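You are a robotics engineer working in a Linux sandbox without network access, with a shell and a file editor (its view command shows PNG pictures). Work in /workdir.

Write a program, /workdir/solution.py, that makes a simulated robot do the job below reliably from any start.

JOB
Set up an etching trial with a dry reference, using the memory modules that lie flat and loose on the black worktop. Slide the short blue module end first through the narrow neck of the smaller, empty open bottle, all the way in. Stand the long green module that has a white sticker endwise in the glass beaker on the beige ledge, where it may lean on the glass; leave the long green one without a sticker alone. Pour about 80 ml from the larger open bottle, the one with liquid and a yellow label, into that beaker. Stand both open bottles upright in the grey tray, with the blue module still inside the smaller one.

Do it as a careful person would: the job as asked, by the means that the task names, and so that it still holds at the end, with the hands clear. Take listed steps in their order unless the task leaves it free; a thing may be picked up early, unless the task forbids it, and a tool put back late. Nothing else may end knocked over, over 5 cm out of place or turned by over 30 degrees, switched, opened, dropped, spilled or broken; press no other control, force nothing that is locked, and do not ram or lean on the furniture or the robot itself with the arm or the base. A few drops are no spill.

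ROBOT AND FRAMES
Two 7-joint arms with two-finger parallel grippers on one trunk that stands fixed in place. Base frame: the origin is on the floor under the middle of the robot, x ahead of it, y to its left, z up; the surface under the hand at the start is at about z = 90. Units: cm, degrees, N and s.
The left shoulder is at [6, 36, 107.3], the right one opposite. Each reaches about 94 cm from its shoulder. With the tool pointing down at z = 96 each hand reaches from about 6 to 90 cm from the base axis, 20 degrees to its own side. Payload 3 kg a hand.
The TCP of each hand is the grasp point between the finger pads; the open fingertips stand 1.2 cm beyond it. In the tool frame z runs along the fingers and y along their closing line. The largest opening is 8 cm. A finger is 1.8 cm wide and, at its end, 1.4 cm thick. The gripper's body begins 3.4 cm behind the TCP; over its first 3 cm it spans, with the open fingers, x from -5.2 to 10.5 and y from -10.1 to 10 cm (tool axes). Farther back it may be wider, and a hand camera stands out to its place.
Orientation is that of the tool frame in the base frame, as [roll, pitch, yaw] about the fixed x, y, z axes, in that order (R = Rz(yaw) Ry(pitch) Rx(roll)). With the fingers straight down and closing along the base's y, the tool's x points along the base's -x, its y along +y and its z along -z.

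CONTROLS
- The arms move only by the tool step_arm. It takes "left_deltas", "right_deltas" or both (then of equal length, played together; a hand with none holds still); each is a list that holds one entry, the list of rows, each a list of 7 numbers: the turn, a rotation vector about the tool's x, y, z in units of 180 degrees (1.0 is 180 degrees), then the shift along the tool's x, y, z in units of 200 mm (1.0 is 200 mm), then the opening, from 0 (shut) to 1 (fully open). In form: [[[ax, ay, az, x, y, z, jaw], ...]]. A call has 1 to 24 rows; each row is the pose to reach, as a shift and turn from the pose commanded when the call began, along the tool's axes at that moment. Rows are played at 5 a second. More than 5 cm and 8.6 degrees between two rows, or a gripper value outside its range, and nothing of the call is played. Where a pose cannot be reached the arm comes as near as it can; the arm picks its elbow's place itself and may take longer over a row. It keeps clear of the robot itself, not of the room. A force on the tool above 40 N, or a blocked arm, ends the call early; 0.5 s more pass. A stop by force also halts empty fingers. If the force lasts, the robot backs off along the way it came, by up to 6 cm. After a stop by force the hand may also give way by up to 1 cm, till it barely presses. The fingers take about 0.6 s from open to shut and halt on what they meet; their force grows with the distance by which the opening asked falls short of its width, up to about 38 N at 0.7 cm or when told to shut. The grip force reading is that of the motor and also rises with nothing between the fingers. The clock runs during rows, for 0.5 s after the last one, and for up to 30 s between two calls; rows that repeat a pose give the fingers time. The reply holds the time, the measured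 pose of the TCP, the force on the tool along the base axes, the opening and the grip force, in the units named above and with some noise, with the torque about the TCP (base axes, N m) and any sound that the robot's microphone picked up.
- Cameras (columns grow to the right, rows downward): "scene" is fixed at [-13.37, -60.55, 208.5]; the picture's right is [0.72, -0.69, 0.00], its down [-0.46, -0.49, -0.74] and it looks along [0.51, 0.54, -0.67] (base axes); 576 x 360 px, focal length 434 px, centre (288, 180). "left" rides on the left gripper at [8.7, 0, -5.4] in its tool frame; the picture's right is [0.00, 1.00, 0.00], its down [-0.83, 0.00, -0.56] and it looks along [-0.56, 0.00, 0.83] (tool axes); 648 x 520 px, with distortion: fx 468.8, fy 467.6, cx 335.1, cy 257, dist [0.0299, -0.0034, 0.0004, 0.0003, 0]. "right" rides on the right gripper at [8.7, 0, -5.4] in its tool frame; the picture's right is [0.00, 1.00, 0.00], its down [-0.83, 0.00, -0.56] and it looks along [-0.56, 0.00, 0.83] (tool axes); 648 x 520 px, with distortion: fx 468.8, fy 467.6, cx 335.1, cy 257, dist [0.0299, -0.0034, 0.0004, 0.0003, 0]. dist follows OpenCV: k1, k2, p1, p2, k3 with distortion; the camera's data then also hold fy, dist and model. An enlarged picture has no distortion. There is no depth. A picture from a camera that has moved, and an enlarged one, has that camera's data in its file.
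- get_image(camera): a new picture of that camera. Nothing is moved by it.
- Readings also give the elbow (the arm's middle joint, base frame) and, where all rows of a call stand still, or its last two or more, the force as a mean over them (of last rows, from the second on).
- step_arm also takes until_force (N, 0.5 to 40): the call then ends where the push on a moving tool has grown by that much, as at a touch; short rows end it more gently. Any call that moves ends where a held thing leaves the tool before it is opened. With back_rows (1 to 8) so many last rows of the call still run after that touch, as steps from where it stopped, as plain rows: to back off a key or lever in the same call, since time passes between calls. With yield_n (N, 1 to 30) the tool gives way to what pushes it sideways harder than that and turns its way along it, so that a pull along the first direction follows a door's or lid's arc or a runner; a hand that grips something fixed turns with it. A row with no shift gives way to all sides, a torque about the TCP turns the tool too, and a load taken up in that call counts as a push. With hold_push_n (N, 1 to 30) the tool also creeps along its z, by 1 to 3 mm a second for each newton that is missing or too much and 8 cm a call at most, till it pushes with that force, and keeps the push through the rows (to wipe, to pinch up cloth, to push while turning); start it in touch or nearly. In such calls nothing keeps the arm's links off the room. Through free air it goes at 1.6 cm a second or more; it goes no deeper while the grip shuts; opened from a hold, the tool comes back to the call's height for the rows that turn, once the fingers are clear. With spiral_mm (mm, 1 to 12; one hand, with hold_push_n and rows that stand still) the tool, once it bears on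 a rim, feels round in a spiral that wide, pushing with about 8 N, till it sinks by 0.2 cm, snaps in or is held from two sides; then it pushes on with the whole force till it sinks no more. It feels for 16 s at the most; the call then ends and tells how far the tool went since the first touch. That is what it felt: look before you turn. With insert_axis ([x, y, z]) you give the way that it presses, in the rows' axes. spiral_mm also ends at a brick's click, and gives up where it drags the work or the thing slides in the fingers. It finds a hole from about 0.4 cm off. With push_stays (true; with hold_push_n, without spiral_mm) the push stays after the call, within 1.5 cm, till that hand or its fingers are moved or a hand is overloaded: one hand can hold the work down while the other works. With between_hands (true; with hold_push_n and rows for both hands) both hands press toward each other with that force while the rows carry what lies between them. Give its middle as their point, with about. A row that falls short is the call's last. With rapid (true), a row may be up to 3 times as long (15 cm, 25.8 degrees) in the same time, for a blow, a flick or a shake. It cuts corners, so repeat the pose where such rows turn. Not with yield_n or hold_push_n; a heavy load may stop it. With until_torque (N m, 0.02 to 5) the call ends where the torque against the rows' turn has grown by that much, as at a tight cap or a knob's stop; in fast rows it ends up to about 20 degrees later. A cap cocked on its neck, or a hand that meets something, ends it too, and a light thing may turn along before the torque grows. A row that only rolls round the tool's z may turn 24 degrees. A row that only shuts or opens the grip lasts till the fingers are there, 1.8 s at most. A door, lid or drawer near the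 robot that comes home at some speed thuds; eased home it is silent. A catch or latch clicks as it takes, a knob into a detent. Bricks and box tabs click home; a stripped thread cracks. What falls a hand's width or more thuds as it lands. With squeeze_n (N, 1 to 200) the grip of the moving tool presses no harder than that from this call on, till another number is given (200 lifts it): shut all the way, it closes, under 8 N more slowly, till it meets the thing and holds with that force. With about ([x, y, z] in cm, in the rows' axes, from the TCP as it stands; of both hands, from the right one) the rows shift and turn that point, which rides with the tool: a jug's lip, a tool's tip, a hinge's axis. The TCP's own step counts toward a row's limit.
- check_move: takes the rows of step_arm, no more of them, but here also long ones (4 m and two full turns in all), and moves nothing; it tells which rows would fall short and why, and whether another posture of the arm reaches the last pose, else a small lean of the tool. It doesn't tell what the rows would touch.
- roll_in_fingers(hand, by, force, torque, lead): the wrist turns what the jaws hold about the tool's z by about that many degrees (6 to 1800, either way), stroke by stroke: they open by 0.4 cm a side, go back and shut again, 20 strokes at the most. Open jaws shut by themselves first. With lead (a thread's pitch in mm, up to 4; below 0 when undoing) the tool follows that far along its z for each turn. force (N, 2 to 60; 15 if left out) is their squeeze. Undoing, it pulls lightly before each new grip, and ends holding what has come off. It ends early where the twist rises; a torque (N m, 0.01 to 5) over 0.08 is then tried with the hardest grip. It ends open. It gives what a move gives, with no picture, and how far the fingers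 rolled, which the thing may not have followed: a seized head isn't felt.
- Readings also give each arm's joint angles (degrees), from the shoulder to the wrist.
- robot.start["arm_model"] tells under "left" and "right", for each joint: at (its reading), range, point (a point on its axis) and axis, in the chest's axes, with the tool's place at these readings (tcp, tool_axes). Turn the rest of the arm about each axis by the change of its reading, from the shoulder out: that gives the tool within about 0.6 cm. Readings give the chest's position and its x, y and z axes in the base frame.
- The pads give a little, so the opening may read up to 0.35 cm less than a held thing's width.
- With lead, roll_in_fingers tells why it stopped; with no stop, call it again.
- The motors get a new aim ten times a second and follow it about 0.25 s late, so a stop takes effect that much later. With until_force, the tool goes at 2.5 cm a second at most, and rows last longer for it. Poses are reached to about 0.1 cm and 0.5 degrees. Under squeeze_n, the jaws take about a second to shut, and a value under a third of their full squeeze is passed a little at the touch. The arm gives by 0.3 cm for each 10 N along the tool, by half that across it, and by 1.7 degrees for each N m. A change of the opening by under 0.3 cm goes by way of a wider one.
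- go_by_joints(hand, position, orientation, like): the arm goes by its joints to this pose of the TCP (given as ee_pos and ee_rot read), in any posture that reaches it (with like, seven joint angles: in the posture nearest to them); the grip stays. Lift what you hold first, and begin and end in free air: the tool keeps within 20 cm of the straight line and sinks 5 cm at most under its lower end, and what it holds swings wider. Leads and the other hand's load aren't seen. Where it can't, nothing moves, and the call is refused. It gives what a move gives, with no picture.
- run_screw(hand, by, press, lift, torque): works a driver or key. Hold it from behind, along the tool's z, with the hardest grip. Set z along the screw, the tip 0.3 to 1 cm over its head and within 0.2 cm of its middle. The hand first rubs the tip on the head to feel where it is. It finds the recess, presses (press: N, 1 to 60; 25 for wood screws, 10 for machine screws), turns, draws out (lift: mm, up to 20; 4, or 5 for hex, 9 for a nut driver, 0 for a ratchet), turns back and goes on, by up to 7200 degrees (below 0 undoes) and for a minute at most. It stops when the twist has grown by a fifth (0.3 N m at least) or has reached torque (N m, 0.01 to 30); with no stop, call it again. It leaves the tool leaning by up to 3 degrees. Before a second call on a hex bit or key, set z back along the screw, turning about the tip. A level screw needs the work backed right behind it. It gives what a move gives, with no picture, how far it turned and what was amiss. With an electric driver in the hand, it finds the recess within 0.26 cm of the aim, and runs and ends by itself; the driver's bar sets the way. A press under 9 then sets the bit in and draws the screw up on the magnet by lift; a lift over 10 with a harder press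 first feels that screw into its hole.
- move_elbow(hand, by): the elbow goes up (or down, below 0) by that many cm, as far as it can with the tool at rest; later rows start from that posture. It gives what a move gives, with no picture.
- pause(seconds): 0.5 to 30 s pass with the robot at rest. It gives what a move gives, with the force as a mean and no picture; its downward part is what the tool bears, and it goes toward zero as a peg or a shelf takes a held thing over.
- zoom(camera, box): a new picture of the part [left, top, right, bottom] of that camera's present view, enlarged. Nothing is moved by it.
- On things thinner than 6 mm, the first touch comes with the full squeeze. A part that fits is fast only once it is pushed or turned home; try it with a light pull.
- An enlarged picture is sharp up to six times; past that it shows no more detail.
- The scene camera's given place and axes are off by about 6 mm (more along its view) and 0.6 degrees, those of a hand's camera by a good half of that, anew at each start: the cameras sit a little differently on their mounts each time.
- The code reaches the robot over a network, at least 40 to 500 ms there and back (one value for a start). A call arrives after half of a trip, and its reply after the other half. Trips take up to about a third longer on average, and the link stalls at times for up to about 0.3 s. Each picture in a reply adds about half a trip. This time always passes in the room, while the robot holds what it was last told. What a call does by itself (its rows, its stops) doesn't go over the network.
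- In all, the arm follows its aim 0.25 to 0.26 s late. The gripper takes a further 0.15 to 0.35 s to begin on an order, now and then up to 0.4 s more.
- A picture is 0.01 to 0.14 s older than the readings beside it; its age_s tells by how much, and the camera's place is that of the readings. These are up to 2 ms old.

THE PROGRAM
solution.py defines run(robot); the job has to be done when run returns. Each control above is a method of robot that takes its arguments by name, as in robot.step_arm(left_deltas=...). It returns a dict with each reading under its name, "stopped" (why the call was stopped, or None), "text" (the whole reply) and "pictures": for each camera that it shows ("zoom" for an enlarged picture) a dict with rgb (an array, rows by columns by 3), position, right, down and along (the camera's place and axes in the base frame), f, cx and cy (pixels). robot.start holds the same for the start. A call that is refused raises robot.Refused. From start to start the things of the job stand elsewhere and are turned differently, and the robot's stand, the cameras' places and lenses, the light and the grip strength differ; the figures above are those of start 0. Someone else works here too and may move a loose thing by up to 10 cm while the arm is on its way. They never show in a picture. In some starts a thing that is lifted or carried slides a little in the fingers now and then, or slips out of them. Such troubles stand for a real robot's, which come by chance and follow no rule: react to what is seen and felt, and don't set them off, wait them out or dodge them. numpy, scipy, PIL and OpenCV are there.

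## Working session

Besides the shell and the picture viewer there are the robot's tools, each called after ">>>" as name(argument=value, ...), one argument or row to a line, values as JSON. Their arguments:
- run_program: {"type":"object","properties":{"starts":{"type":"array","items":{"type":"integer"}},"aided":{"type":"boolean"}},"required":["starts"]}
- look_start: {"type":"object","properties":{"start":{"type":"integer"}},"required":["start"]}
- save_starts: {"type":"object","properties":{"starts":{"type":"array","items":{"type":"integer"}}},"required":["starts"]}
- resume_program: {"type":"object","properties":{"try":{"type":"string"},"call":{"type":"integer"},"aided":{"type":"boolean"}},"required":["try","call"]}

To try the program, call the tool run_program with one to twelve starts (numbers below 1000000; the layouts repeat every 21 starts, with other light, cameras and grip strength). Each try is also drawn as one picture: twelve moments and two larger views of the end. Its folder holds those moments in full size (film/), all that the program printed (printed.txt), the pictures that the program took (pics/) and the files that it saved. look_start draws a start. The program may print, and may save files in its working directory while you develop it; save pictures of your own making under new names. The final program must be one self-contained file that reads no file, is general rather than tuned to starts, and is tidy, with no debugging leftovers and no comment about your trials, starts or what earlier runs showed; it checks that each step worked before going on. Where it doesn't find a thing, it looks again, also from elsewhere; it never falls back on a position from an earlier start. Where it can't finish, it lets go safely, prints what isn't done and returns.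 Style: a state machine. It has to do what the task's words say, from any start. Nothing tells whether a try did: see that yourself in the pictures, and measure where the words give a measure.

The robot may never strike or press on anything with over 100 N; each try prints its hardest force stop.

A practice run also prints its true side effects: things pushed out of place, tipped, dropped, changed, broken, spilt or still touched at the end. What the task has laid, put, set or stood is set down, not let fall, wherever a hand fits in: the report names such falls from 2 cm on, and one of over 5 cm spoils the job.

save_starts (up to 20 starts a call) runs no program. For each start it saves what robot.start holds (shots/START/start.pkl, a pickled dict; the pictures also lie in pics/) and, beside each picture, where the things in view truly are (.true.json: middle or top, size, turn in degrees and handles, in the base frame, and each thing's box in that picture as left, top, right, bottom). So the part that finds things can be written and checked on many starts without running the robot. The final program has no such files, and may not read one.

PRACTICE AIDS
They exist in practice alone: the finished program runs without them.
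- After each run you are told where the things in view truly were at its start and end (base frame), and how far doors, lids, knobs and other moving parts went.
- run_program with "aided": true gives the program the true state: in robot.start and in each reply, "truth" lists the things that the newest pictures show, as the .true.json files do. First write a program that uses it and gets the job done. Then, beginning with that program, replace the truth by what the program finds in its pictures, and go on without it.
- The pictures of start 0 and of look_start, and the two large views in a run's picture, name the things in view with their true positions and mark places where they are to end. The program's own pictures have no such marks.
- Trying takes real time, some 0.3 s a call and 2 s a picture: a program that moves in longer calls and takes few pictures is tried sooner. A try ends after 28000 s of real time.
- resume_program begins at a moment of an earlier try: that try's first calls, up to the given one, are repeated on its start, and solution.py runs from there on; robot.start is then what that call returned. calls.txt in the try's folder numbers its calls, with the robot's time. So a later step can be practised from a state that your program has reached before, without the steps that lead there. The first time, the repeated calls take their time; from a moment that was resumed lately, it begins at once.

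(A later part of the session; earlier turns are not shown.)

```bash
cd /workdir; cat src/a_core.py src/b_arm.py
```

```text
"""Set up an etching trial: two memory modules, a measured pour, two bottles into the tray.

Units are cm and degrees. Poses are 4 x 4 matrices in the robot's base frame.
"""
from collections import Counter, namedtuple
from enum import Enum, auto
from functools import reduce
from itertools import islice, product

import cv2
import numpy as np
from scipy import ndimage
from scipy.spatial.distance import cdist
from scipy.spatial.transform import Rotation

UP = np.array([0.0, 0.0, 1.0])
TABLE = 90.0
FULL_OPENING = 8.0
FINGER_TIP, FINGER_HALF_WIDTH = 1.2, 0.9

# Glassware: overall height and radius, and the height of the shoulder and radius of the neck.
Glass = namedtuple("Glass", "height radius shoulder neck")
GLASS = {"sample": Glass(9.35, 2.8, 5.6, 2.03), "etchant": Glass(13.7, 3.6, 9.6, 2.03), "beaker": Glass(9.5, 3.6, 9.5, 3.6)}
BOTTLES = ("sample", "etchant")
GLASS_FLOOR = 0.4
BODY_GRASP = 7.0   # the height at which the large bottle is held to pour
TRAY = np.array([19.5, 12.9, 3.2])
MODULES = {"blue": np.array([6.76, 3.0, 0.3]), "green": np.array([13.33, 3.15, 0.3]),
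           "plain": np.array([13.33, 3.0, 0.2])}
TURNED_OVER = np.diag([-1.0, 1.0, -1.0, 1.0])


class Trouble(Exception):
    """A step did not work; the state machine decides how to go on."""


class PoorGrip(Trouble):
    """What is held has to be put down and taken anew."""


# ---------------------------------------------------------------- geometry

def unit(v):
    return np.asarray(v, float) / np.linalg.norm(v)


def heading(degrees):
    return np.array([np.cos(np.radians(degrees)), np.sin(np.radians(degrees)), 0.0])


def bearing(v):
    return np.degrees(np.arctan2(v[1], v[0]))


def slope(towards, degrees):
    """The unit vector that rises by that angle over a heading."""
    return heading(towards) * np.cos(np.radians(degrees)) + UP * np.sin(np.radians(degrees))


def wrap(degrees):
    return (degrees + 180) % 360 - 180


def pose(rotation=np.eye(3), position=(0, 0, 0)):
    T = np.eye(4)
    T[:3, :3], T[:3, 3] = rotation, position
    return T


def spin(axis, degrees):
    return Rotation.from_rotvec(unit(axis) * np.radians(degrees)).as_matrix()


def axes(z, x_hint):
    y = unit(np.cross(z, x_hint))
    return np.column_stack([np.cross(y, unit(z)), y, unit(z)])


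def shifted(T, by):
    return pose(T[:3, :3], T[:3, 3] + by)


def inverse(T):
    return np.linalg.inv(T)


def apply(T, points):
    return np.asarray(points, float) @ T[:3, :3].T + T[:3, 3]


def rotation_between(A, B):
    return Rotation.from_matrix(B[:3, :3] @ A[:3, :3].T).as_rotvec()


def gap(A, B):
    """Distance and angle between two poses."""
    return np.linalg.norm(B[:3, 3] - A[:3, 3]), np.degrees(np.linalg.norm(rotation_between(A, B)))


def blend(A, B, share):
    turned = Rotation.from_rotvec(rotation_between(A, B) * share).as_matrix()
    return pose(turned @ A[:3, :3], A[:3, 3] + share * (B[:3, 3] - A[:3, 3]))


def densify(poses, step, turn):
    """The path through the poses in steps of at most that length and angle."""
    path = [poses[0]]
    for A, B in zip(poses, poses[1:]):
        count = int(np.ceil(max(np.divide(gap(A, B), (step, turn)).max(), 1e-6)))
        path += [blend(A, B, k / count) for k in range(1, count + 1)]
    return path


def axis_turns(axis, radians):
    """Rotation matrices about a coordinate axis, one for each angle."""
    i, j = (axis + 1) % 3, (axis + 2) % 3
    R = np.zeros(np.shape(radians) + (3, 3))
    R[..., axis, axis] = 1
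    R[..., i, i] = R[..., j, j] = np.cos(radians)
    R[..., j, i] = np.sin(radians)
    R[..., i, j] = -R[..., j, i]
    return R


# ---------------------------------------------------------------- arm model

JOINT_AXES = (2, 1, 2, 1, 2, 1, 2)
JOINT_OFFSETS = np.array([[0, 0, 0], [0, 0, 0], [0, 0, 0], [8.25, 0, 31.6], [-8.25, 0, 38.4],
                          [0, 0, 0], [-8.8, 0, 20.7]])
# Balls (x, y, z, radius) that enclose the right arm's links, in the frame of the joint before each.
LINK_BALLS = [
    [(0, -6, 0, 7), (0, 0, -10, 7), (0, 0, -20, 7)],
    [(0, 6, 0, 7), (0, 2, 7, 7), (0, 0, 16, 7)],
    [(0, 0, 23, 7), (5, 2, 29, 7), (8.25, 5, 31.6, 6.5)],
    [(0, -5, 0, 6.5), (-4, -1, 4, 7), (-8.25, 0, 9, 7)],
    [(0, 0, -22, 6.5), (0, 4, -17, 6), (0, 7.5, -12, 4.8), (0, 9, -6.5, 4.8), (0, 8, 0, 6), (0, 3.5, 0, 6)],
    [(0, 0, 0, 6), (-4.5, 0, -1, 5.8), (-8.8, 0, -3.5, 5.8), (-8.8, 0, 1.5, 5.4)],
]
HAND_BALLS = np.array(
    [(0, y, z, 2.3) for y in np.linspace(-8.2, 8.2, 8) for z in (-5.3, -8.4)]
    + [(0, y, -12, 2.6) for y in (-7.5, 7.5)]
    + [(0, 0, -14.5, 4.8), (-3.8, 0, -5.6, 2), (-3.8, 0, -7, 2), (5.5, 0, -8, 1.7), (9.25, 0, -6.4, 2.1)])
TOOL_LINK = 6
# The ranges used of the three shoulder joints: they keep the elbow off the trunk, and the arm
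# in the postures that go_by_joints takes as they are asked.
SHOULDER_RANGES = [(-130, 130), (-58, 99), (-105, 105)]
CAMERA_MOUNT = pose(np.column_stack([(0, 1, 0), (-0.8263, 0, -0.5633), (-0.5633, 0, 0.8263)]), (8.65, 0, -5.35))

Grip = namedtuple("Grip", "name pose")   # a held thing and its pose in the tool frame


def thing_balls(name):
    """Balls that enclose a bottle or a module, in its own frame."""
    if name in MODULES:
        length, width, _ = MODULES[name]
        return np.array([(x, y, 0, 1.0) for x in np.linspace(0.7 - length / 2, length / 2 - 0.7, 7)
                         for y in (0.8 - width / 2, width / 2 - 0.8)])
    glass = GLASS[name]
    foot = [(*heading(a)[:2] * (glass.radius - 1), 1.1, 1.1) for a in range(0, 360, 45)]
    body = [(0, 0, z, glass.radius) for z in np.linspace(glass.radius, glass.shoulder - 2, 3)]
    return np.array(foot + body + [(0, 0, glass.height - 1.5, glass.neck + 0.3)])


def tool_balls(opening, grip=None):
    """Balls that enclose the hand and what it holds, in the tool frame."""
    balls = [HAND_BALLS] + [(0, side * (opening / 2 + out), z, radius) for side in (1, -1)
                            for out, z, radius in ((0.7, 0.1, 1.2), (2.0, -2.2, 1.4))]
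    if grip:
        load = thing_balls(grip.name)
        balls.append(np.c_[apply(grip.pose, load[:, :3]), load[:, 3]])
    return np.vstack(balls)


class Chain:
    """Kinematics of one arm; the left one is the mirror image of the right one."""

    def __init__(self, start, side):
        model = start["arm_model"][side]
        self.limits = np.array(model["range"], float)
        self.limits[:3] = SHOULDER_RANGES
        self.shoulder = np.add(start["chest position"], model["point"][0])
        mirror = np.sign(model["axis"][0][2])
        self.signs = np.array([mirror, 1] * 3 + [mirror])
        self.ball_links = [link for link, balls in enumerate(LINK_BALLS) for _ in balls]
        self.link_balls = np.vstack(LINK_BALLS) * (1, mirror, 1, 1)

    def frames(self, postures):
        angles = np.radians(np.atleast_2d(postures) * self.signs)
        R, P = np.zeros((len(angles), 7, 3, 3)), np.zeros((len(angles), 7, 3))
        rotation, position = np.eye(3), self.shoulder
        for j, axis in enumerate(JOINT_AXES):
            position = position + rotation @ JOINT_OFFSETS[j]
            rotation = rotation @ axis_turns(axis, angles[:, j])
            R[:, j], P[:, j] = rotation, position
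        return R, P

    def tool(self, posture):
        R, P = self.frames(posture)
        return pose(R[0, TOOL_LINK], P[0, TOOL_LINK])

    def balls(self, postures, tool):
        """Centres of the balls in each posture, and their radii."""
        R, P = self.frames(postures)
        links = self.ball_links + [TOOL_LINK] * len(tool)
        local = np.vstack([self.link_balls, tool])
        return np.einsum("nkab,kb->nka", R[:, links], local[:, :3]) + P[:, links], local[:, 3]

    def slack(self, postures):
        """Degrees left to the nearest joint limit or to a stretched elbow."""
        to_limit = np.minimum(postures - self.limits[:, 0], self.limits[:, 1] - postures).min(-1)
        return np.minimum(to_limit, postures[..., 3] - 32)

    def postures(self, T):
        """Postures that reach a tool pose: closed form, for a sweep of the last joint."""
        upper, fore, wrist = JOINT_OFFSETS[[3, 4, 6]]
        a, b = np.linalg.norm(upper), np.linalg.norm(fore)
        q7 = np.radians(np.arange(*self.limits[6], 3.0)) * self.signs[6]
        R6 = T[:3, :3] @ axis_turns(2, -q7)
        reach = T[:3, 3] - R6 @ wrist - self.shoulder
        found = []
        with np.errstate(invalid="ignore"):
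            q4 = np.arccos(upper @ fore / (a * b)) + np.arccos(((reach ** 2).sum(1) - a * a - b * b) / (2 * a * b))
            in4, in6 = axis_turns(1, -q4) @ upper + fore, np.einsum("nab,na->nb", R6, reach)
            for flip in (1, -1):
                q6 = np.arctan2(-in6[:, 0], in6[:, 2]) + flip * np.arccos(in4[:, 2] / np.hypot(in6[:, 0], in6[:, 2]))
                in5 = np.einsum("nab,nb->na", axis_turns(1, q6), in6)
                q5 = np.arctan2(0, in4[:, 0]) - np.arctan2(in5[:, 1], in5[:, 0])
                M = R6 @ axis_turns(1, -q6) @ axis_turns(2, -q5) @ axis_turns(1, -q4)
                for s in (1, -1):
                    found.append(np.column_stack([np.arctan2(s * M[:, 1, 2], s * M[:, 0, 2]), s * np.arccos(M[:, 2, 2]),
                                                  np.arctan2(s * M[:, 2, 1], -s * M[:, 2, 0]), q4, q5, q6, q7]))
            middle = self.limits.mean(1)
            postures = wrap(np.degrees(np.vstack(found)) * self.signs - middle) + middle
            return postures[self.slack(postures) > 8]

    def track(self, posture, poses):
        """The postures that step_arm passes on its way through the poses; None if it would stall."""
        passed = [np.array(posture, float)]
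        for goal in densify([self.tool(posture)] + list(poses), 2.0, 5.0)[1:]:
            R, P = self.frames(passed[-1])
            joints = R[0, range(7), :, JOINT_AXES] * self.signs[:, None]
            jacobian = np.hstack([np.cross(joints, P[0, TOOL_LINK] - P[0]), joints]).T
            error = np.r_[goal[:3, 3] - P[0, TOOL_LINK], rotation_between(R[0, TOOL_LINK], goal)]
            q = passed[-1] + np.degrees(jacobian.T @ np.linalg.solve(jacobian @ jacobian.T + 1e-6 * np.eye(6), error))
            if np.abs(q - passed[-1]).max() > 20 or self.slack(q) < min(4, self.slack(passed[0]) - 1):
                return None
            passed.append(q)
        return np.array(passed)
```

```bash
cd /workdir; cat src/c_move.py
```

```text
# ---------------------------------------------------------------- room model

LEDGE_DEPTH = 31.5
FAR = 200.0
# The hood and its fixed equipment as (x from, x to, y from, y to, z from, z to), measured from
# the corner where the ledge's far edge meets the hood's right wall.
HOOD = np.array([
    (-LEDGE_DEPTH, FAR, -10, FAR, -FAR, TABLE - 1.2),    # ledge and worktop
    (-6.5, FAR, -FAR, 0, 0, FAR),                        # right wall
    (-12, 0, -12, 2, 0, 110),                            # plug and cord
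    (-6, FAR, -FAR, FAR, 164, FAR),                      # sash
    (19, FAR, 27, FAR, 0, 148),                          # pump, stand and flasks
    (15.5, 25, 34, 47, 95.5, 99.5),                      # middle of the pump's hose
    (17.8, 25, 27, 34, 95.5, 101),                       # its end
    (8.5, 25, 49.5, 62, 0, 99),                          # flow cell
    (4.5, 25, 59.5, 78, 0, 96.5),                        # board rack
    (15, 25, 48, 74, 0, 111),                            # capped bottles
])
MAST = np.array([(-40, -10, -12, 12, 0, 175)])
NEAREST_CORNER = np.array([50.0, -37.0])   # keep-out bound that holds until the hood has been seen
OVERHEAD = TABLE + 16                      # whatever is higher passes over every loose thing


def box_distance(points, low, high):
    """Distance of points from a box; below zero inside it."""
    outside = np.moveaxis(np.maximum(low - points, points - high), -1, 0)
    return np.sqrt(sum(np.maximum(part, 0) ** 2 for part in outside)) + np.minimum(reduce(np.maximum, outside), 0)


def thing_distance(name, local):
    """Distance of points, given in a thing's own frame, from that thing."""
    if name in GLASS:
        glass = GLASS[name]
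        profile = np.stack([np.hypot(local[..., 0], local[..., 1]), local[..., 2]], -1)
        return np.minimum(box_distance(profile, -FAR, (glass.radius, glass.shoulder)),
                          box_distance(profile, -FAR, (glass.neck, glass.height)))
    if name == "tray":
        half = TRAY * (0.5, 0.5, 1)
        hollow = half + (-0.5, -0.5, FAR)
        return np.maximum(box_distance(local, -half, half), -box_distance(local, -hollow, hollow))
    return box_distance(local, -MODULES[name] / 2, MODULES[name] / 2)


class Room:
    """Where things are, and how near a set of balls comes to them."""

    def __init__(self):
        self.corner = NEAREST_CORNER
        self.things = {}       # name: pose, of everything that has been seen and is not held
        self.poor_views = []   # where a camera was when it did not see what the present step needs

    def place(self, name):
        return self.things[name][:3, 3]

    def has_failed_from(self, eye, within):
        return any(np.linalg.norm(eye - place) < within for place in self.poor_views)

    def lies_flat(self, name):
        return name not in GLASS and name != "tray" and self.place(name)[2] < TABLE + 1.5

    def clearance(self, centres, radii, ignore=()):
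        boxes = np.vstack([HOOD + np.repeat([*self.corner, 0], 2), MAST])
        distance = box_distance(centres[..., None, :], boxes[:, ::2], boxes[:, 1::2]).min(-1)
        for name, T in self.things.items():
            if name not in ignore and not self.lies_flat(name):
                distance = np.minimum(distance, thing_distance(name, apply(inverse(T), centres)))
        return (distance - radii).min(-1)


# ---------------------------------------------------------------- moving an arm

SAFE_GAP = 0.8       # least clearance on a path that the tool follows exactly
ROOMY_GAP = 3.5      # clearance that is sought everywhere, and kept on the way between places
OVER_RIM = 4.6       # height of a bottle's foot that clears the tray's rim
Option = namedtuple("Option", "cost poses note sight", defaults=(None, None))
Plan = namedtuple("Plan", "cost option poses postures")


def overhead(T, balls, height=OVERHEAD):
    """The tool pose, raised till all of the tool and its load is above a height."""
    lowest = (apply(T, balls[:, :3])[:, 2] - balls[:, 3]).min()
    return shifted(T, UP * max(0, height - lowest))


def hidden_share(sight, centres, radii):
    """The share of the lines of sight, given as points along them, that pass through a ball."""
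    return (cdist(sight.reshape(-1, 3), centres) < radii).any(1).reshape(len(sight), -1).any(0).mean()


def cheapest_first(options, work_out, least_extra):
    """Yield the plans for the options in about the order of their cost, working out no more than that takes."""
    waiting, ready = sorted(options, key=lambda option: option.cost), []
    while waiting or ready:
        if ready and (not waiting or ready[0].cost < waiting[0].cost + least_extra):
            yield ready.pop(0)
        else:
            ready = sorted([*ready, *work_out(waiting.pop(0))], key=lambda plan: plan.cost)


class Arm:
    """One arm: its readings, what it holds, planning and moving."""

    def __init__(self, robot, side, room):
        self.robot, self.side, self.room = robot, side, room
        self.outwards = 1 if side == "left" else -1
        self.chain = Chain(robot.start, side)
        self.other = None
        self.asked_opening = FULL_OPENING
        self.grip = None
        self.origin = None                # where the held thing was taken from,
        self.first_grip = None            # how it sat in the fingers then
        self.held_opening = 0.0           # and how wide they stood
        self.claimed = np.zeros((0, 7))   # postures it is about to pass, which the other arm keeps clear of
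        self.lens = None                  # a picture of its camera, for the camera's data
        self.mount_error = np.eye(4)      # of that camera
        self.random = np.random.default_rng(0)
        self.read(robot.start)
        self.home = self.posture

    def read(self, reply):
        self.T = pose(Rotation.from_euler("xyz", reply[f"{self.side}_ee_rot"], degrees=True).as_matrix(),
                      reply[f"{self.side}_ee_pos"])
        self.posture = np.array(reply[f"{self.side}_joint angles"])
        self.opening = reply[f"{self.side}_opening"]

    def call(self, control, **arguments):
        try:
            reply = getattr(self.robot, control)(**arguments)
        except self.robot.Refused as refusal:
            raise Trouble(f"{control} was refused: {refusal}") from refusal
        self.read(reply)
        self.other.read(reply)
        return reply

    # ---- planning

    def balls(self):
        return tool_balls(self.opening, self.grip)

    def occupied(self, ahead=True):
        """Centres and radii of the balls round this arm, where it is or, looking ahead, where it is about to be."""
        centres, radii = self.chain.balls(self.claimed if ahead and len(self.claimed) else self.posture, self.balls())
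        return centres.reshape(-1, 3), np.tile(radii, len(centres))

    def upper_arm(self, postures):
        """Centres and radii of the balls from the shoulder to the elbow, which may be in the camera's way."""
        centres, radii = self.chain.balls(postures, HAND_BALLS)
        return centres[:, :12], radii[:12]

    def clearance(self, postures, balls, ignore=(), ahead=True):
        centres, radii = self.chain.balls(postures, balls)
        theirs, their_radii = self.other.occupied(ahead)
        near = box_distance(theirs, centres.min((0, 1)), centres.max((0, 1))) < 20
        to_other = (cdist(centres.reshape(-1, 3), theirs[near]) - their_radii[near]).min(1, initial=FAR)
        to_other = (to_other.reshape(-1, len(radii)) - radii).min(1) / 2 - 1
        tool = slice(len(self.chain.ball_links), None)
        to_own = (np.linalg.norm(centres[:, tool, None] - centres[:, None, :7], axis=-1)
                  - radii[tool, None] - radii[:7]).min((1, 2)) - 1
        return np.minimum(self.room.clearance(centres, radii, ignore), np.minimum(to_other, to_own))

    def discomfort(self, postures, balls, ignore, least=SAFE_GAP):
        """For each posture a cost of being near things or joint limits; infinite when nearer than the least gap."""
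        clearance = self.clearance(postures, balls, ignore)
        cost = np.maximum(ROOMY_GAP - clearance, 0) + (np.maximum(30 - self.chain.slack(postures), 0) / 13) ** 3
        return np.where(clearance < least, np.inf, cost)

    def tool_fits(self, poses, balls, ignore=()):
        centres = np.array([apply(T, balls[:, :3]) for T in poses])
        return self.room.clearance(centres, balls[:, 3], ignore).min() >= SAFE_GAP

    def trace(self, posture, poses, balls, ignore=()):
        """The cost of following the poses from a posture, and the postures passed."""
        passed = self.chain.track(posture, poses)
        if passed is None or self.chain.slack(passed[1:]).min() < 8:
            return np.inf, None
        least = min(SAFE_GAP, self.clearance(passed[:1], balls, ignore)[0] - 0.1)
        whirl = np.abs(np.diff(passed, axis=0)).max()   # large near a singular posture
        return self.discomfort(passed[1:], balls, ignore, least).max() + max(0, whirl - 8) / 2, passed

    def plans(self, options, balls, ignore=()):
        """Yield plans that come down from overhead and follow an option's poses."""

        def work_out(option):
            ends = self.chain.postures(option.poses[-1]) if self.tool_fits(option.poses, balls, ignore) else []
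            if not len(ends):
                return
            poses = [overhead(option.poses[0], balls)] + option.poses
            change = np.abs(ends - self.posture)
            travel = (change.max(1) + change[:, [0, 2]].min(1) + np.abs(ends - self.home)[:, :3].max(1)) / 120
            if option.sight is not None:
                places, radii = self.upper_arm(ends)
                travel += [10 * hidden_share(option.sight, centres, radii) for centres in places]
            costs = self.discomfort(ends, balls, ignore) + travel
            for _ in range(3):
                best = costs.argmin()
                if np.isfinite(costs[best]):
                    cost, passed = self.trace(ends[best], poses[::-1], balls, ignore)
                    if np.isfinite(cost):
                        yield Plan(option.cost + cost + travel[best], option, poses, passed[::-1])
                    costs[np.abs(ends - ends[best]).max(1) < 30] = np.inf

        return cheapest_first(options, work_out, 1.2)

    def ways_round(self, A, B, balls):
        """The three best ways between two poses that bend at most once, with their costs."""
        shares, aside = np.linspace(0, 1, 17), heading(bearing((B - A)[:3, 3]) + 90)
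        bends = [(0.5, 0), *product((0.25, 0.5, 0.75), (-18, -13, -9, -6, -3, 3, 6, 9, 13, 18))]
        offsets = np.array([np.outer(np.interp(shares, (0, at, 1), (0, swerve, 0)), aside) for at, swerve in bends])
        straight = np.array([apply(blend(A, B, share), balls[:, :3]) for share in shares])
        nearness = np.maximum(ROOMY_GAP - self.room.clearance(straight + offsets[:, :, None], balls[:, 3]), 0)
        ways = []
        for (at, swerve), near in zip(bends, nearness):
            via = shifted(blend(A, B, at), aside * swerve)
            over_floor = swerve and via[0, 3] < self.room.corner[0] - LEDGE_DEPTH + 4
            if near.max() <= ROOMY_GAP - SAFE_GAP and not over_floor:
                ways.append((near.max() + 3 * near.mean() + abs(swerve) / 10, [A, via, B]))
        return sorted(ways, key=lambda way: way[0])[:3]

    def carry_plans(self, posture, options, grip):
        """Yield plans that take an open bottle upright to an option and through it, as low as it can go."""
        balls, start = tool_balls(2 * GLASS[grip.name].radius, grip), self.chain.tool(posture)

        def raised(T, height):
            return shifted(T, UP * max(0, TABLE + height - (T @ grip.pose)[2, 3]))

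        def work_out(option):
            if not self.tool_fits(option.poses, balls) or not len(self.chain.postures(option.poses[-1])):
                return
            for height in (2.5, OVER_RIM, 12, 16):
                for way_cost, way in self.ways_round(raised(start, height), raised(option.poses[0], height), balls):
                    cost, passed = self.trace(posture, way + option.poses, balls)
                    if np.isfinite(cost):
                        cost = option.cost + (height / 4) ** 2 + (cost + way_cost) / 2
                        yield Plan(cost, option, way + option.poses[:1], passed)
                        return

        return cheapest_first(options, work_out, 3.5)

    def route(self, goal, least_gap):
        """Postures that lead to the goal in straight, clear joint moves (two growing trees), or None."""
        balls = self.balls()
        ends = np.array([self.posture, goal])

        def margin(postures):
            centres, radii = self.chain.balls(postures, balls)
            height = (centres[..., 2] - radii)[:, len(self.chain.ball_links) - 4:].min(1) - OVERHEAD
            return np.minimum(self.clearance(postures, balls, ahead=False), height + ROOMY_GAP + 1)

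        def clear(a, b):
            way = np.linspace(a, b, int(np.abs(b - a).max() / 2) + 2)
            near_ends = (at_ends - 0.3 + np.abs(way[:, None] - ends).max(2) / 8).min(1)
            return (margin(way) >= np.minimum(least_gap, near_ends)).all()

        at_ends = margin(ends)
        trees = [[ends[0]]], [[ends[1]]]
        way = list(ends) if clear(*ends) else None
        for attempt in range(200):
            if way:
                break
            own, opposite = trees[attempt % 2], trees[1 - attempt % 2]
            aim = self.random.normal(ends[0] + self.random.random() * (ends[1] - ends[0]), min(8 + attempt / 2, 50))
            branch = min(own, key=lambda b: np.linalg.norm(b[-1] - aim))
            node = branch[-1] + (aim - branch[-1]) * min(1, 40 / np.abs(aim - branch[-1]).max())
            if self.chain.slack(node) > 8 and clear(branch[-1], node):
                own.append(branch + [node])
                rest = min(opposite, key=lambda b: np.linalg.norm(b[-1] - node))
                if clear(node, rest[-1]):
                    way = (own[-1] + rest[::-1])[::-1 if attempt % 2 else 1]
        if not way:
            return None
        short = [0]
        while short[-1] < len(way) - 1:
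            short.append(next(k for k in range(len(way) - 1, short[-1], -1)
                              if k == short[-1] + 1 or clear(way[short[-1]], way[k])))
        way = [way[k] for k in short]
        for share, k in product((0.6, 0.4, 0.25), range(1, len(way) - 1)):
            node = way[k] + share * ((way[k - 1] + way[k + 1]) / 2 - way[k])
            if clear(way[k - 1], node) and clear(node, way[k + 1]):
                way[k] = node
        return way[1:]

    # ---- moving

    def travel(self, route):
        """Play a route, in pieces so short and straight that the arm keeps to it. Tells whether it did."""
        route, start = list(route), self.posture
        while route:
            change = np.abs(route[0] - start)
            tips = self.chain.frames(np.linspace(start, route[0], 9))[1][:, TOOL_LINK]
            stray = np.linalg.norm(tips - np.linspace(tips[0], tips[-1], 9), axis=1).max()
            sag = min(tips[0, 2], tips[-1, 2]) - tips[:, 2].min()
            if stray < 10 and sag < 3 and (change < (50, 50, 50, 60, 60, 60, 100)).all() and self.go_to(route[0]):
                start = route.pop(0)
                if np.abs(np.diff(self.chain.frames([self.posture, start])[1], axis=0)).max() > 5:
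                    print("  POSTURE", self.posture.round(), start.round())
                    return False
            elif change.max() > 8:
                route.insert(0, (start + route[0]) / 2)
            else:
                return False
        return True

    def go_to(self, posture):
        """One move by the joints. Tells whether the robot took it on."""
        T = self.chain.tool(posture)
        try:
            reply = self.call("go_by_joints", hand=self.side, position=T[:3, 3].tolist(), like=posture.tolist(),
                              orientation=Rotation.from_matrix(T[:3, :3]).as_euler("xyz", degrees=True).tolist())
        except Trouble:
            return False
        self.check(reply)
        return True

    def start_on(self, plan):
        """Travel to where a plan begins. Tells whether that was possible."""
        for _ in range(3):
            route = self.route(plan.postures[0], ROOMY_GAP) or self.route(plan.postures[0], ROOMY_GAP / 2)
            if not route:
                break
            if self.travel(route):
                self.claim(plan)
                return True
        return False

    def go(self, options):
        """Travel to overhead of the best option that can be carried out; None if there is none."""
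        self.rise()
        return next((plan.option for plan in islice(self.plans(options, self.balls()), 10)
                     if self.start_on(plan)), None)

    def claim(self, plan):
        self.claimed = np.vstack([plan.postures[:-1:3], plan.postures[-1]])

    def rise(self):
        """Go straight up, out from among the loose things; with a bottle only out of the tray."""
        self.claimed = self.claimed[:0]
        above = overhead(self.T, self.balls(), TABLE + OVER_RIM if self.grip and self.grip.name in GLASS else OVERHEAD)
        if gap(self.T, above)[0] > 1:
            self.follow([above])

    def park(self):
        """Get out of the other arm's way, if there is a way."""
        places = [self.chain.shoulder + heading(self.outwards * a) * 42 + UP * 20 for a in (50, 35, 65)]
        if min(np.linalg.norm(self.T[:3, 3] - place) for place in places) > 3:
            self.go([Option(rank, [pose(axes(-UP, heading(a)), place)])
                     for rank, place in enumerate(places) for a in range(0, 360, 45)])
        self.claimed = self.claimed[:0]

    def check(self, reply):
        if reply["stopped"]:
            raise Trouble(f"the {self.side} arm stopped: {reply['stopped']}")
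        self.check_grip()

    def play(self, poses, **extras):
        """One step_arm call with a row for each pose."""
        rows = []
        for T in poses:
            step = inverse(self.T) @ T
            turn = Rotation.from_matrix(step[:3, :3]).as_rotvec() / np.pi
            rows.append([*turn.tolist(), *(step[:3, 3] / 20).tolist(), self.asked_opening / FULL_OPENING])
        return self.call("step_arm", **{f"{self.side}_deltas": [rows]}, **extras)

    def follow(self, poses, speed=12.0, turn_rate=24.0, **extras):
        """Move the tool through the poses, easing in and out. The speeds are means, a second."""
        fine = 8
        path = densify([self.T] + list(poses), speed / 5 / fine, turn_rate / 5 / fine)
        for part in np.array_split(np.arange(1, len(path)), int(np.ceil(len(path) / (24 * fine)))):
            count = min(24, int(np.ceil(len(part) / fine)) + 1)
            share = (1 - np.cos(np.pi * np.arange(1, count + 1) / count)) / 2
            self.check(self.play([path[part[0] - 1 + round(s * len(part))] for s in share], **extras))
        if gap(self.T, poses[-1])[0] > 1:
            raise Trouble(f"the {self.side} arm fell short")

    def feel(self, way, force, step=0.1):
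        """Move along a vector until the push has grown by the force. Tells whether it has."""
        path = densify([self.T, shifted(self.T, way)], step, 1)[1:]
        for k in range(0, len(path), 24):
            if self.play(path[k:k + 24], until_force=force)["stopped"]:
                self.check_grip()
                return True
        return False

    def set_opening(self, opening):
        self.asked_opening = opening
        self.play([self.T] * 3)

    def holds_body(self):
        """Whether it holds the large bottle round the body rather than the neck."""
        return self.grip is not None and self.held_opening > 2 * GLASS["etchant"].neck + 1

    def has_lost_grip(self):
        return self.grip is not None and self.opening < self.held_opening - 0.7

    def check_grip(self):
        if self.has_lost_grip():
            raise Trouble(f"the {self.grip.name} has slipped out of the fingers")

    def take(self, name, width):
        """Shut the fingers on a thing of that width."""
        self.set_opening(0)
        if abs(self.opening - (width - 0.15)) > 0.35:
            found = self.opening
            self.set_opening(min(FULL_OPENING, found + 1.5))
            raise Trouble(f"the fingers shut to {found:.1f} cm on the {name}")
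        self.origin, self.held_opening = self.room.things.pop(name), self.opening
        self.grip = self.first_grip = Grip(name, inverse(self.T) @ self.origin)

    def release(self, opening):
        name, T, self.grip = self.grip.name, self.T @ self.grip.pose, None
        self.room.things[name] = T if name in MODULES else pose(position=(*T[:2, 3], TABLE))
        self.set_opening(opening)

    def weigh(self, seconds):
        weight = -self.call("pause", seconds=seconds)[f"{self.side}_mean force"][2]
        self.check_grip()
        return weight
```

```bash
cd /workdir; sed -n 1,330p src/e_job.py
```

```text
# ---------------------------------------------------------------- grasps and placings

BITE = {"blue": 0.7, "green": 1.1}   # from a module's end to where the fingers' lower corner meets it
MODULE_OPENING = 4.6
LEAN = 20                            # of the green module in the beaker


def camera_at(eye, target, roll):
    """The tool pose whose camera looks from the eye at the target."""
    along = unit(target - eye)
    return pose(spin(along, roll) @ axes(along, (0.01, 1, 0.01)), eye) @ inverse(CAMERA_MOUNT)


def view_options(arm, name, T):
    """Places where an arm's camera sees a thing past the other arm, and best not through glass."""
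    room, (centres, radii) = arm.room, arm.other.occupied()
    points, options = apply(T, PATTERNS[name].points), []
    glasses = [(glass, inverse(place)) for glass, place in room.things.items() if glass in GLASS and glass != name]
    for towards, rise, distance in product(range(0, 360, 30), (35, 50, 65, 80), (36, 52, 68)):
        eye = points.mean(0) + slope(towards, rise) * distance
        rays = np.linspace(points[::6], eye, 20)[1:]
        hidden = hidden_share(rays, centres, radii)
        if hidden < 0.6 and abs(slope(towards, rise) @ T[:3, 2]) > 0.5:
            blurred = sum((thing_distance(glass, apply(frame, rays)) < 0).any(0).mean() for glass, frame in glasses)
            cost = 8 * hidden + 3 * blurred + abs(rise - 65) / 20 + distance / 40 + 6 * room.has_failed_from(eye, 18)
            options += [Option(cost, [camera_at(eye, points.mean(0), roll)], sight=rays) for roll in range(0, 360, 90)]
    return options


def module_grasp(name, module, end, tilt):
    """Fingers on the long edges near one end of a flat module, tilted towards its free end."""
    free = 0 if end > 0 else 180
    rotation = axes(slope(free, tilt - 90), slope(free, tilt))
    corner = -heading(free) * (MODULES[name][0] / 2 - BITE[name]) - UP * 0.1
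    upper = module if module[2, 2] > 0 else module @ TURNED_OVER
    return upper @ pose(rotation, corner - rotation @ (-FINGER_HALF_WIDTH, 0, FINGER_TIP))


def crowding(room, grasp):
    """The cost of a grasp whose fingers would come down on the module that is to be left alone."""
    if "plain" not in room.things:
        return 0
    tips = [(-FINGER_HALF_WIDTH, side * y, FINGER_TIP) for side in (1, -1) for y in np.arange(1.6, 3.8, 0.5)]
    return 6 * (thing_distance("plain", apply(inverse(room.things["plain"]) @ grasp, tips)).min() < 0.5)


def end_down(grip, position, facing, lean=0):
    """The tool pose that has a held module's free end at the position, pointing down."""
    end = -np.sign(inverse(grip.pose)[0, 3])
    side = np.sign((inverse(grip.pose) @ CAMERA_MOUNT)[2, 3])
    free_end = grip.pose @ pose(np.diag([end, end * side, side]), (end * MODULES[grip.name][0] / 2, 0, 0))
    return pose(axes(slope(facing, -lean), -UP), position) @ inverse(free_end)


def insertion_options(room, grip):
    """The camera is to look along the ledge, so that it sees the rim against a plain ground."""
    rim = room.place("sample") + UP * GLASS["sample"].height
    options = []
    for facing in range(0, 360, 15):
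        poses = [end_down(grip, rim + UP * height, facing) for height in (3, -4.7)]
        cost = 2 * abs(heading(facing)[0]) + 6 * room.has_failed_from((poses[0] @ CAMERA_MOUNT)[:3, 3], 6)
        options.append(Option(cost, poses, facing))
    return options


def standing_options(room, grip, away):
    """The module is to lean about towards the heading given, away from the side that is poured from."""
    floor = room.place("beaker") + UP * GLASS_FLOOR
    options = []
    for facing, side in product(range(0, 360, 15), (1, -1)):
        towards = heading(facing) * side
        off = abs(wrap(bearing(towards) - away))
        if off <= 100:
            poses = [end_down(grip, floor + UP * 11, facing), end_down(grip, floor + UP * 4, facing),
                     end_down(grip, floor + UP * 0.7 - towards, facing, side * LEAN)]
            options.append(Option((off / 50) ** 2, poses))
    return options


def bottle_grasps(name, bottle, to_pour):
    """Round the body from the side to pour, else round the neck from above."""
    glass, options = GLASS[name], []
    height, short, pitches = (BODY_GRASP, 0.7, (20, 30, 12)) if to_pour else (glass.height - 1.0, 0, (90, 70, 50))
    for (rank, pitch), yaw in product(enumerate(pitches), range(0, 360, 15 if to_pour else 30)):
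        grasp = pose(axes(slope(yaw, -pitch), slope(yaw, 90 - pitch)), bottle + UP * height - heading(yaw) * short)
        above = shifted(grasp, UP * (glass.height - height + 3))
        options.append(Option(rank * 0.7, [shifted(above, UP * 2 - heading(yaw) * 2), above, grasp]))
    return options


def pour_pose(grip, beaker, way, twist, tilt):
    """The tool pose that has the bottle tilted towards a heading, with its lip close over the beaker."""
    bottle, tilting = GLASS[grip.name], spin(heading(way + 90), tilt)
    tilts = (0, 30, 50, 70, 80)
    lip = (beaker + UP * np.interp(tilt, tilts, (16.2, 15.2, 14.2, 12.6, 12.0))
           - heading(way) * np.interp(tilt, tilts, (7.8, 4.8, 2.7, 1.2, 0.7)))
    foot = lip - tilting @ (heading(way) * bottle.neck + UP * bottle.height)
    turn = spin(UP, way + twist - bearing(inverse(grip.pose)[:3, 2]))
    return pose(tilting @ turn, foot) @ inverse(grip.pose)


def pour_options(room, grip, tool):
    beaker, options = room.place("beaker"), []
    for turn, twist in product(range(-90, 91, 15), range(-90, 91, 30)):
        way = bearing(tool[:3, 2]) + turn - twist
        options.append(Option(abs(turn) / 90 + abs(twist) / 120,
                              [pour_pose(grip, beaker, way, twist, tilt) for tilt in (0, 30, 50, 70, 80, 90, 98)],
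                              (way, twist)))
    return options


def setting_options(grip, tool, spots, height):
    """An upright bottle comes down from a height on one of the spots, each given with its cost."""
    rotation = (tool @ grip.pose)[:3, :3]
    upright = spin(UP, bearing(rotation[:, 0]))
    options = []
    for (cost, spot), turn in product(spots, range(-150, 151, 30)):
        down = pose(spin(UP, turn) @ upright, spot) @ inverse(grip.pose)
        options.append(Option(cost + abs(turn) / 120, [shifted(down, UP * height), shifted(down, UP * 2.2)]))
    return options


def tray_spots(room, name):
    """A place at each end of the tray, with its cost: the end nearer to the other bottle is better left free."""
    spots = [apply(room.things["tray"], (side * (7.4 - GLASS[name].radius), 0, 0.2)) for side in (1, -1)]
    other, = set(BOTTLES) - {name}
    distances = np.linalg.norm(spots - room.place(other), axis=1)
    return list(zip(distances.max() - distances, spots))


def foot_of(name, module):
    """The middle of a module's lower end."""
    return min(apply(module, np.array([(1, 0, 0), (-1, 0, 0)]) * MODULES[name] / 2), key=lambda end: end[2])


def on_floor(name, module):
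    """A module's pose when it has sunk straight down to the floor of a glass."""
    return shifted(module, UP * (TABLE + GLASS_FLOOR - foot_of(name, module)[2]))


def stands_in(room, name, module, glass):
    """Whether a module has its lower end on the floor of a glass."""
    foot = foot_of(name, module) - room.place(glass)
    return np.linalg.norm(foot[:2]) < GLASS[glass].radius and foot[2] < 2 and abs(module[2, 0]) > 0.7


def in_tray(room, name):
    local = apply(inverse(room.things["tray"]), room.place(name))
    return (np.abs(local[:2]) < TRAY[:2] / 2 - GLASS[name].radius).all()


# ---------------------------------------------------------------- the state machine

POUR_ML = 80
NEWTONS_PER_ML = 0.0098
ML_PER_DEGREE = 8.7   # what the large bottle gives for each degree of tilt, once it flows
AWKWARD = 9.0         # a plan that costs more lifts a bottle high or blocks the other's way
TRIES = 7             # at each step


class State(Enum):
    ORIENT = auto()
    SURVEY = auto()
    PICK_MODULE = auto()
    INSERT = auto()
    STAND = auto()
    CONFIRM = auto()
    PICK_BOTTLE = auto()
    POUR = auto()
    STOW = auto()
    CHECK = auto()
    REGRIP = auto()
    RECOVER = auto()
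    GIVE_UP = auto()
    DONE = auto()


Step = namedtuple("Step", "words thing target pick use")
STEPS = (
    Step("the blue module into the small bottle", "blue", "sample", State.PICK_MODULE, State.INSERT),
    Step("the green module into the beaker", "green", "beaker", State.PICK_MODULE, State.STAND),
    Step(f"{POUR_ML} ml into the beaker", "etchant", "beaker", State.PICK_BOTTLE, State.POUR),
    Step("the large bottle into the tray", "etchant", "tray", State.PICK_BOTTLE, State.STOW),
    Step("the small bottle into the tray", "sample", "tray", State.PICK_BOTTLE, State.STOW),
)


class Job:
    """Each state is a method that does its part, checks it and returns the next state."""

    def __init__(self, robot):
        self.room = Room()
        self.left, self.right = self.arms = [Arm(robot, side, self.room) for side in ("left", "right")]
        self.left.other, self.right.other = self.right, self.left
        self.todo = list(STEPS)
        self.oriented = False
        self.troubles = Counter()
        self.bad_grasps = []   # from which no way led on
        self.full_weight = None
        self.poured = 0.0

    def run(self):
        state = State.ORIENT
        while state is not State.DONE:
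            try:
                state = getattr(self, state.name.lower())()
            except Trouble as trouble:
                print(f"{state.name}: {trouble}")
                self.troubles[len(self.todo)] += 1
                remedy = State.REGRIP if isinstance(trouble, PoorGrip) else State.RECOVER
                state = remedy if self.troubles[len(self.todo)] < TRIES else State.GIVE_UP

    @property
    def step(self):
        return self.todo[0]

    @property
    def holder(self):
        return next((arm for arm in self.arms if arm.grip), None)

    def step_done(self):
        print(f"Done: {self.todo.pop(0).words}.")
        self.room.poor_views.clear()
        if not self.todo:
            return State.CHECK
        return self.step.use if self.holder else State.SURVEY

    # ---- looking

    def note(self, name, T):
        """Record where a thing is, and move the module in it along. Returns how far it has moved."""
        shift = T[:3, 3] - self.room.things.get(name, T)[:3, 3]
        if name == "beaker" and STEPS[1] not in self.todo:
            self.room.things["green"] = shifted(self.room.things["green"], shift)
        self.room.things[name] = T
        return shift

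    def look_again(self, name, view, finder=find_near):
        """Refine a thing's place from a new picture. Returns the correction, which has to be small."""
        known, T = self.room.things[name], finder(name, view, self.room)
        if T is None:
            self.room.poor_views.append(view.position)
            raise Trouble(f"the {name} is not where it was")
        shift = self.note(name, T)
        if np.linalg.norm(shift) > 1.8 or (name not in GLASS and gap(known, T)[1] > 8):
            raise Trouble(f"the {name} has been moved")
        return shift

    def watch(self, arm, name):
        """Look again at a thing with the camera of an arm that has been aimed at it."""
        return self.look_again(name, close_view(arm, name, self.room.things[name], 5))

    def watch_grip(self, arm):
        """See how the large bottle sits between the fingers, if they are round its body."""
        if arm.holds_body():
            grip = find_bottle_in_hand(arm, take_view(arm))
            if grip is None:
                raise PoorGrip("the large bottle is not seen where it should sit in the fingers")
            arm.grip = grip

    def note_all(self, names, views):
        """Find things in the pictures, the easier ones first. Returns those that were not seen."""
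        missing = []
        for name in sorted(names, key=list(PATTERNS).index):
            T = find(name, views, self.room)
            if T is None:
                missing.append(name)
            else:
                self.note(name, T)
        return missing

    def overview(self):
        """A picture from high over the ledge with each hand."""
        x, y = self.room.corner
        inner_first = sorted(self.arms, key=lambda arm: arm.outwards * arm.T[1, 3])
        placed = [arm for arm in inner_first if self.hover(arm, x - 14, y + 44 + arm.outwards * 22)]
        return [take_view(arm) for arm in placed]

    def hover(self, arm, x, y):
        options = [Option(back / 5 + down / 5, [camera_at(np.array([x - back, y, TABLE + 58 - down]),
                                                          np.array([x, y, TABLE]), roll)])
                   for back, down, roll in product((0, 6, 12), (0, 6), (0, 180))]
        return arm.go(options) is not None

    def observe(self, arm):
        """Aim an arm's camera at the target that the other arm is about to go to."""
        if not arm.go(view_options(arm, self.step.target, self.room.things[self.step.target])):
            raise Trouble(f"there is no view of the {self.step.target}")

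    def search(self, name):
        """Look for a thing from other places: where it was, then along the ledge and the worktop."""
        places = [self.room.corner + (dx, dy) for dx in ((8, -16) if name in MODULES else (-16, 8))
                  for dy in (40, 15, 65, 90)]
        if name in self.room.things:
            places[:0] = [self.room.place(name)[:2]] * 2
        for place in places:
            T = pose(position=(*place, TABLE))
            arm = self.holder.other if self.holder else self.by_distance(T[:3, 3])[0]
            if not self.holder:
                arm.other.park()
            if arm.go(view_options(arm, name, T)):
                view = take_view(arm)
                if not self.note_all([name], [view]):
                    return
                self.room.poor_views.append(view.position)
        raise Trouble(f"the {name} was not found")

    def was_left_in_glass(self):
        """Whether the step's module left the fingers where it has to fall into its glass."""
        name, things = self.step.thing, self.room.things
        return (name in MODULES and name in things and self.step.target in things
                and stands_in(self.room, name, on_floor(name, things[name]), self.step.target))

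    # ---- handling

    def by_distance(self, point):
        return sorted(self.arms, key=lambda arm: np.linalg.norm(point - arm.chain.shoulder))

    def reach_for(self, options, opening):
        """Bring an arm over the grasp from which the whole step is carried out with most ease."""
        name, choices = self.step.thing, []
        options = [option for option in options
                   if not any(np.less(gap(option.poses[-1], bad), (2, 12)).all() for bad in self.bad_grasps)]
        for arm in self.arms:
            arm.park()
        for arm in self.arms:
            least = np.inf
            for rank, plan in enumerate(islice(arm.plans(options, tool_balls(opening), [name]), 40)):
```

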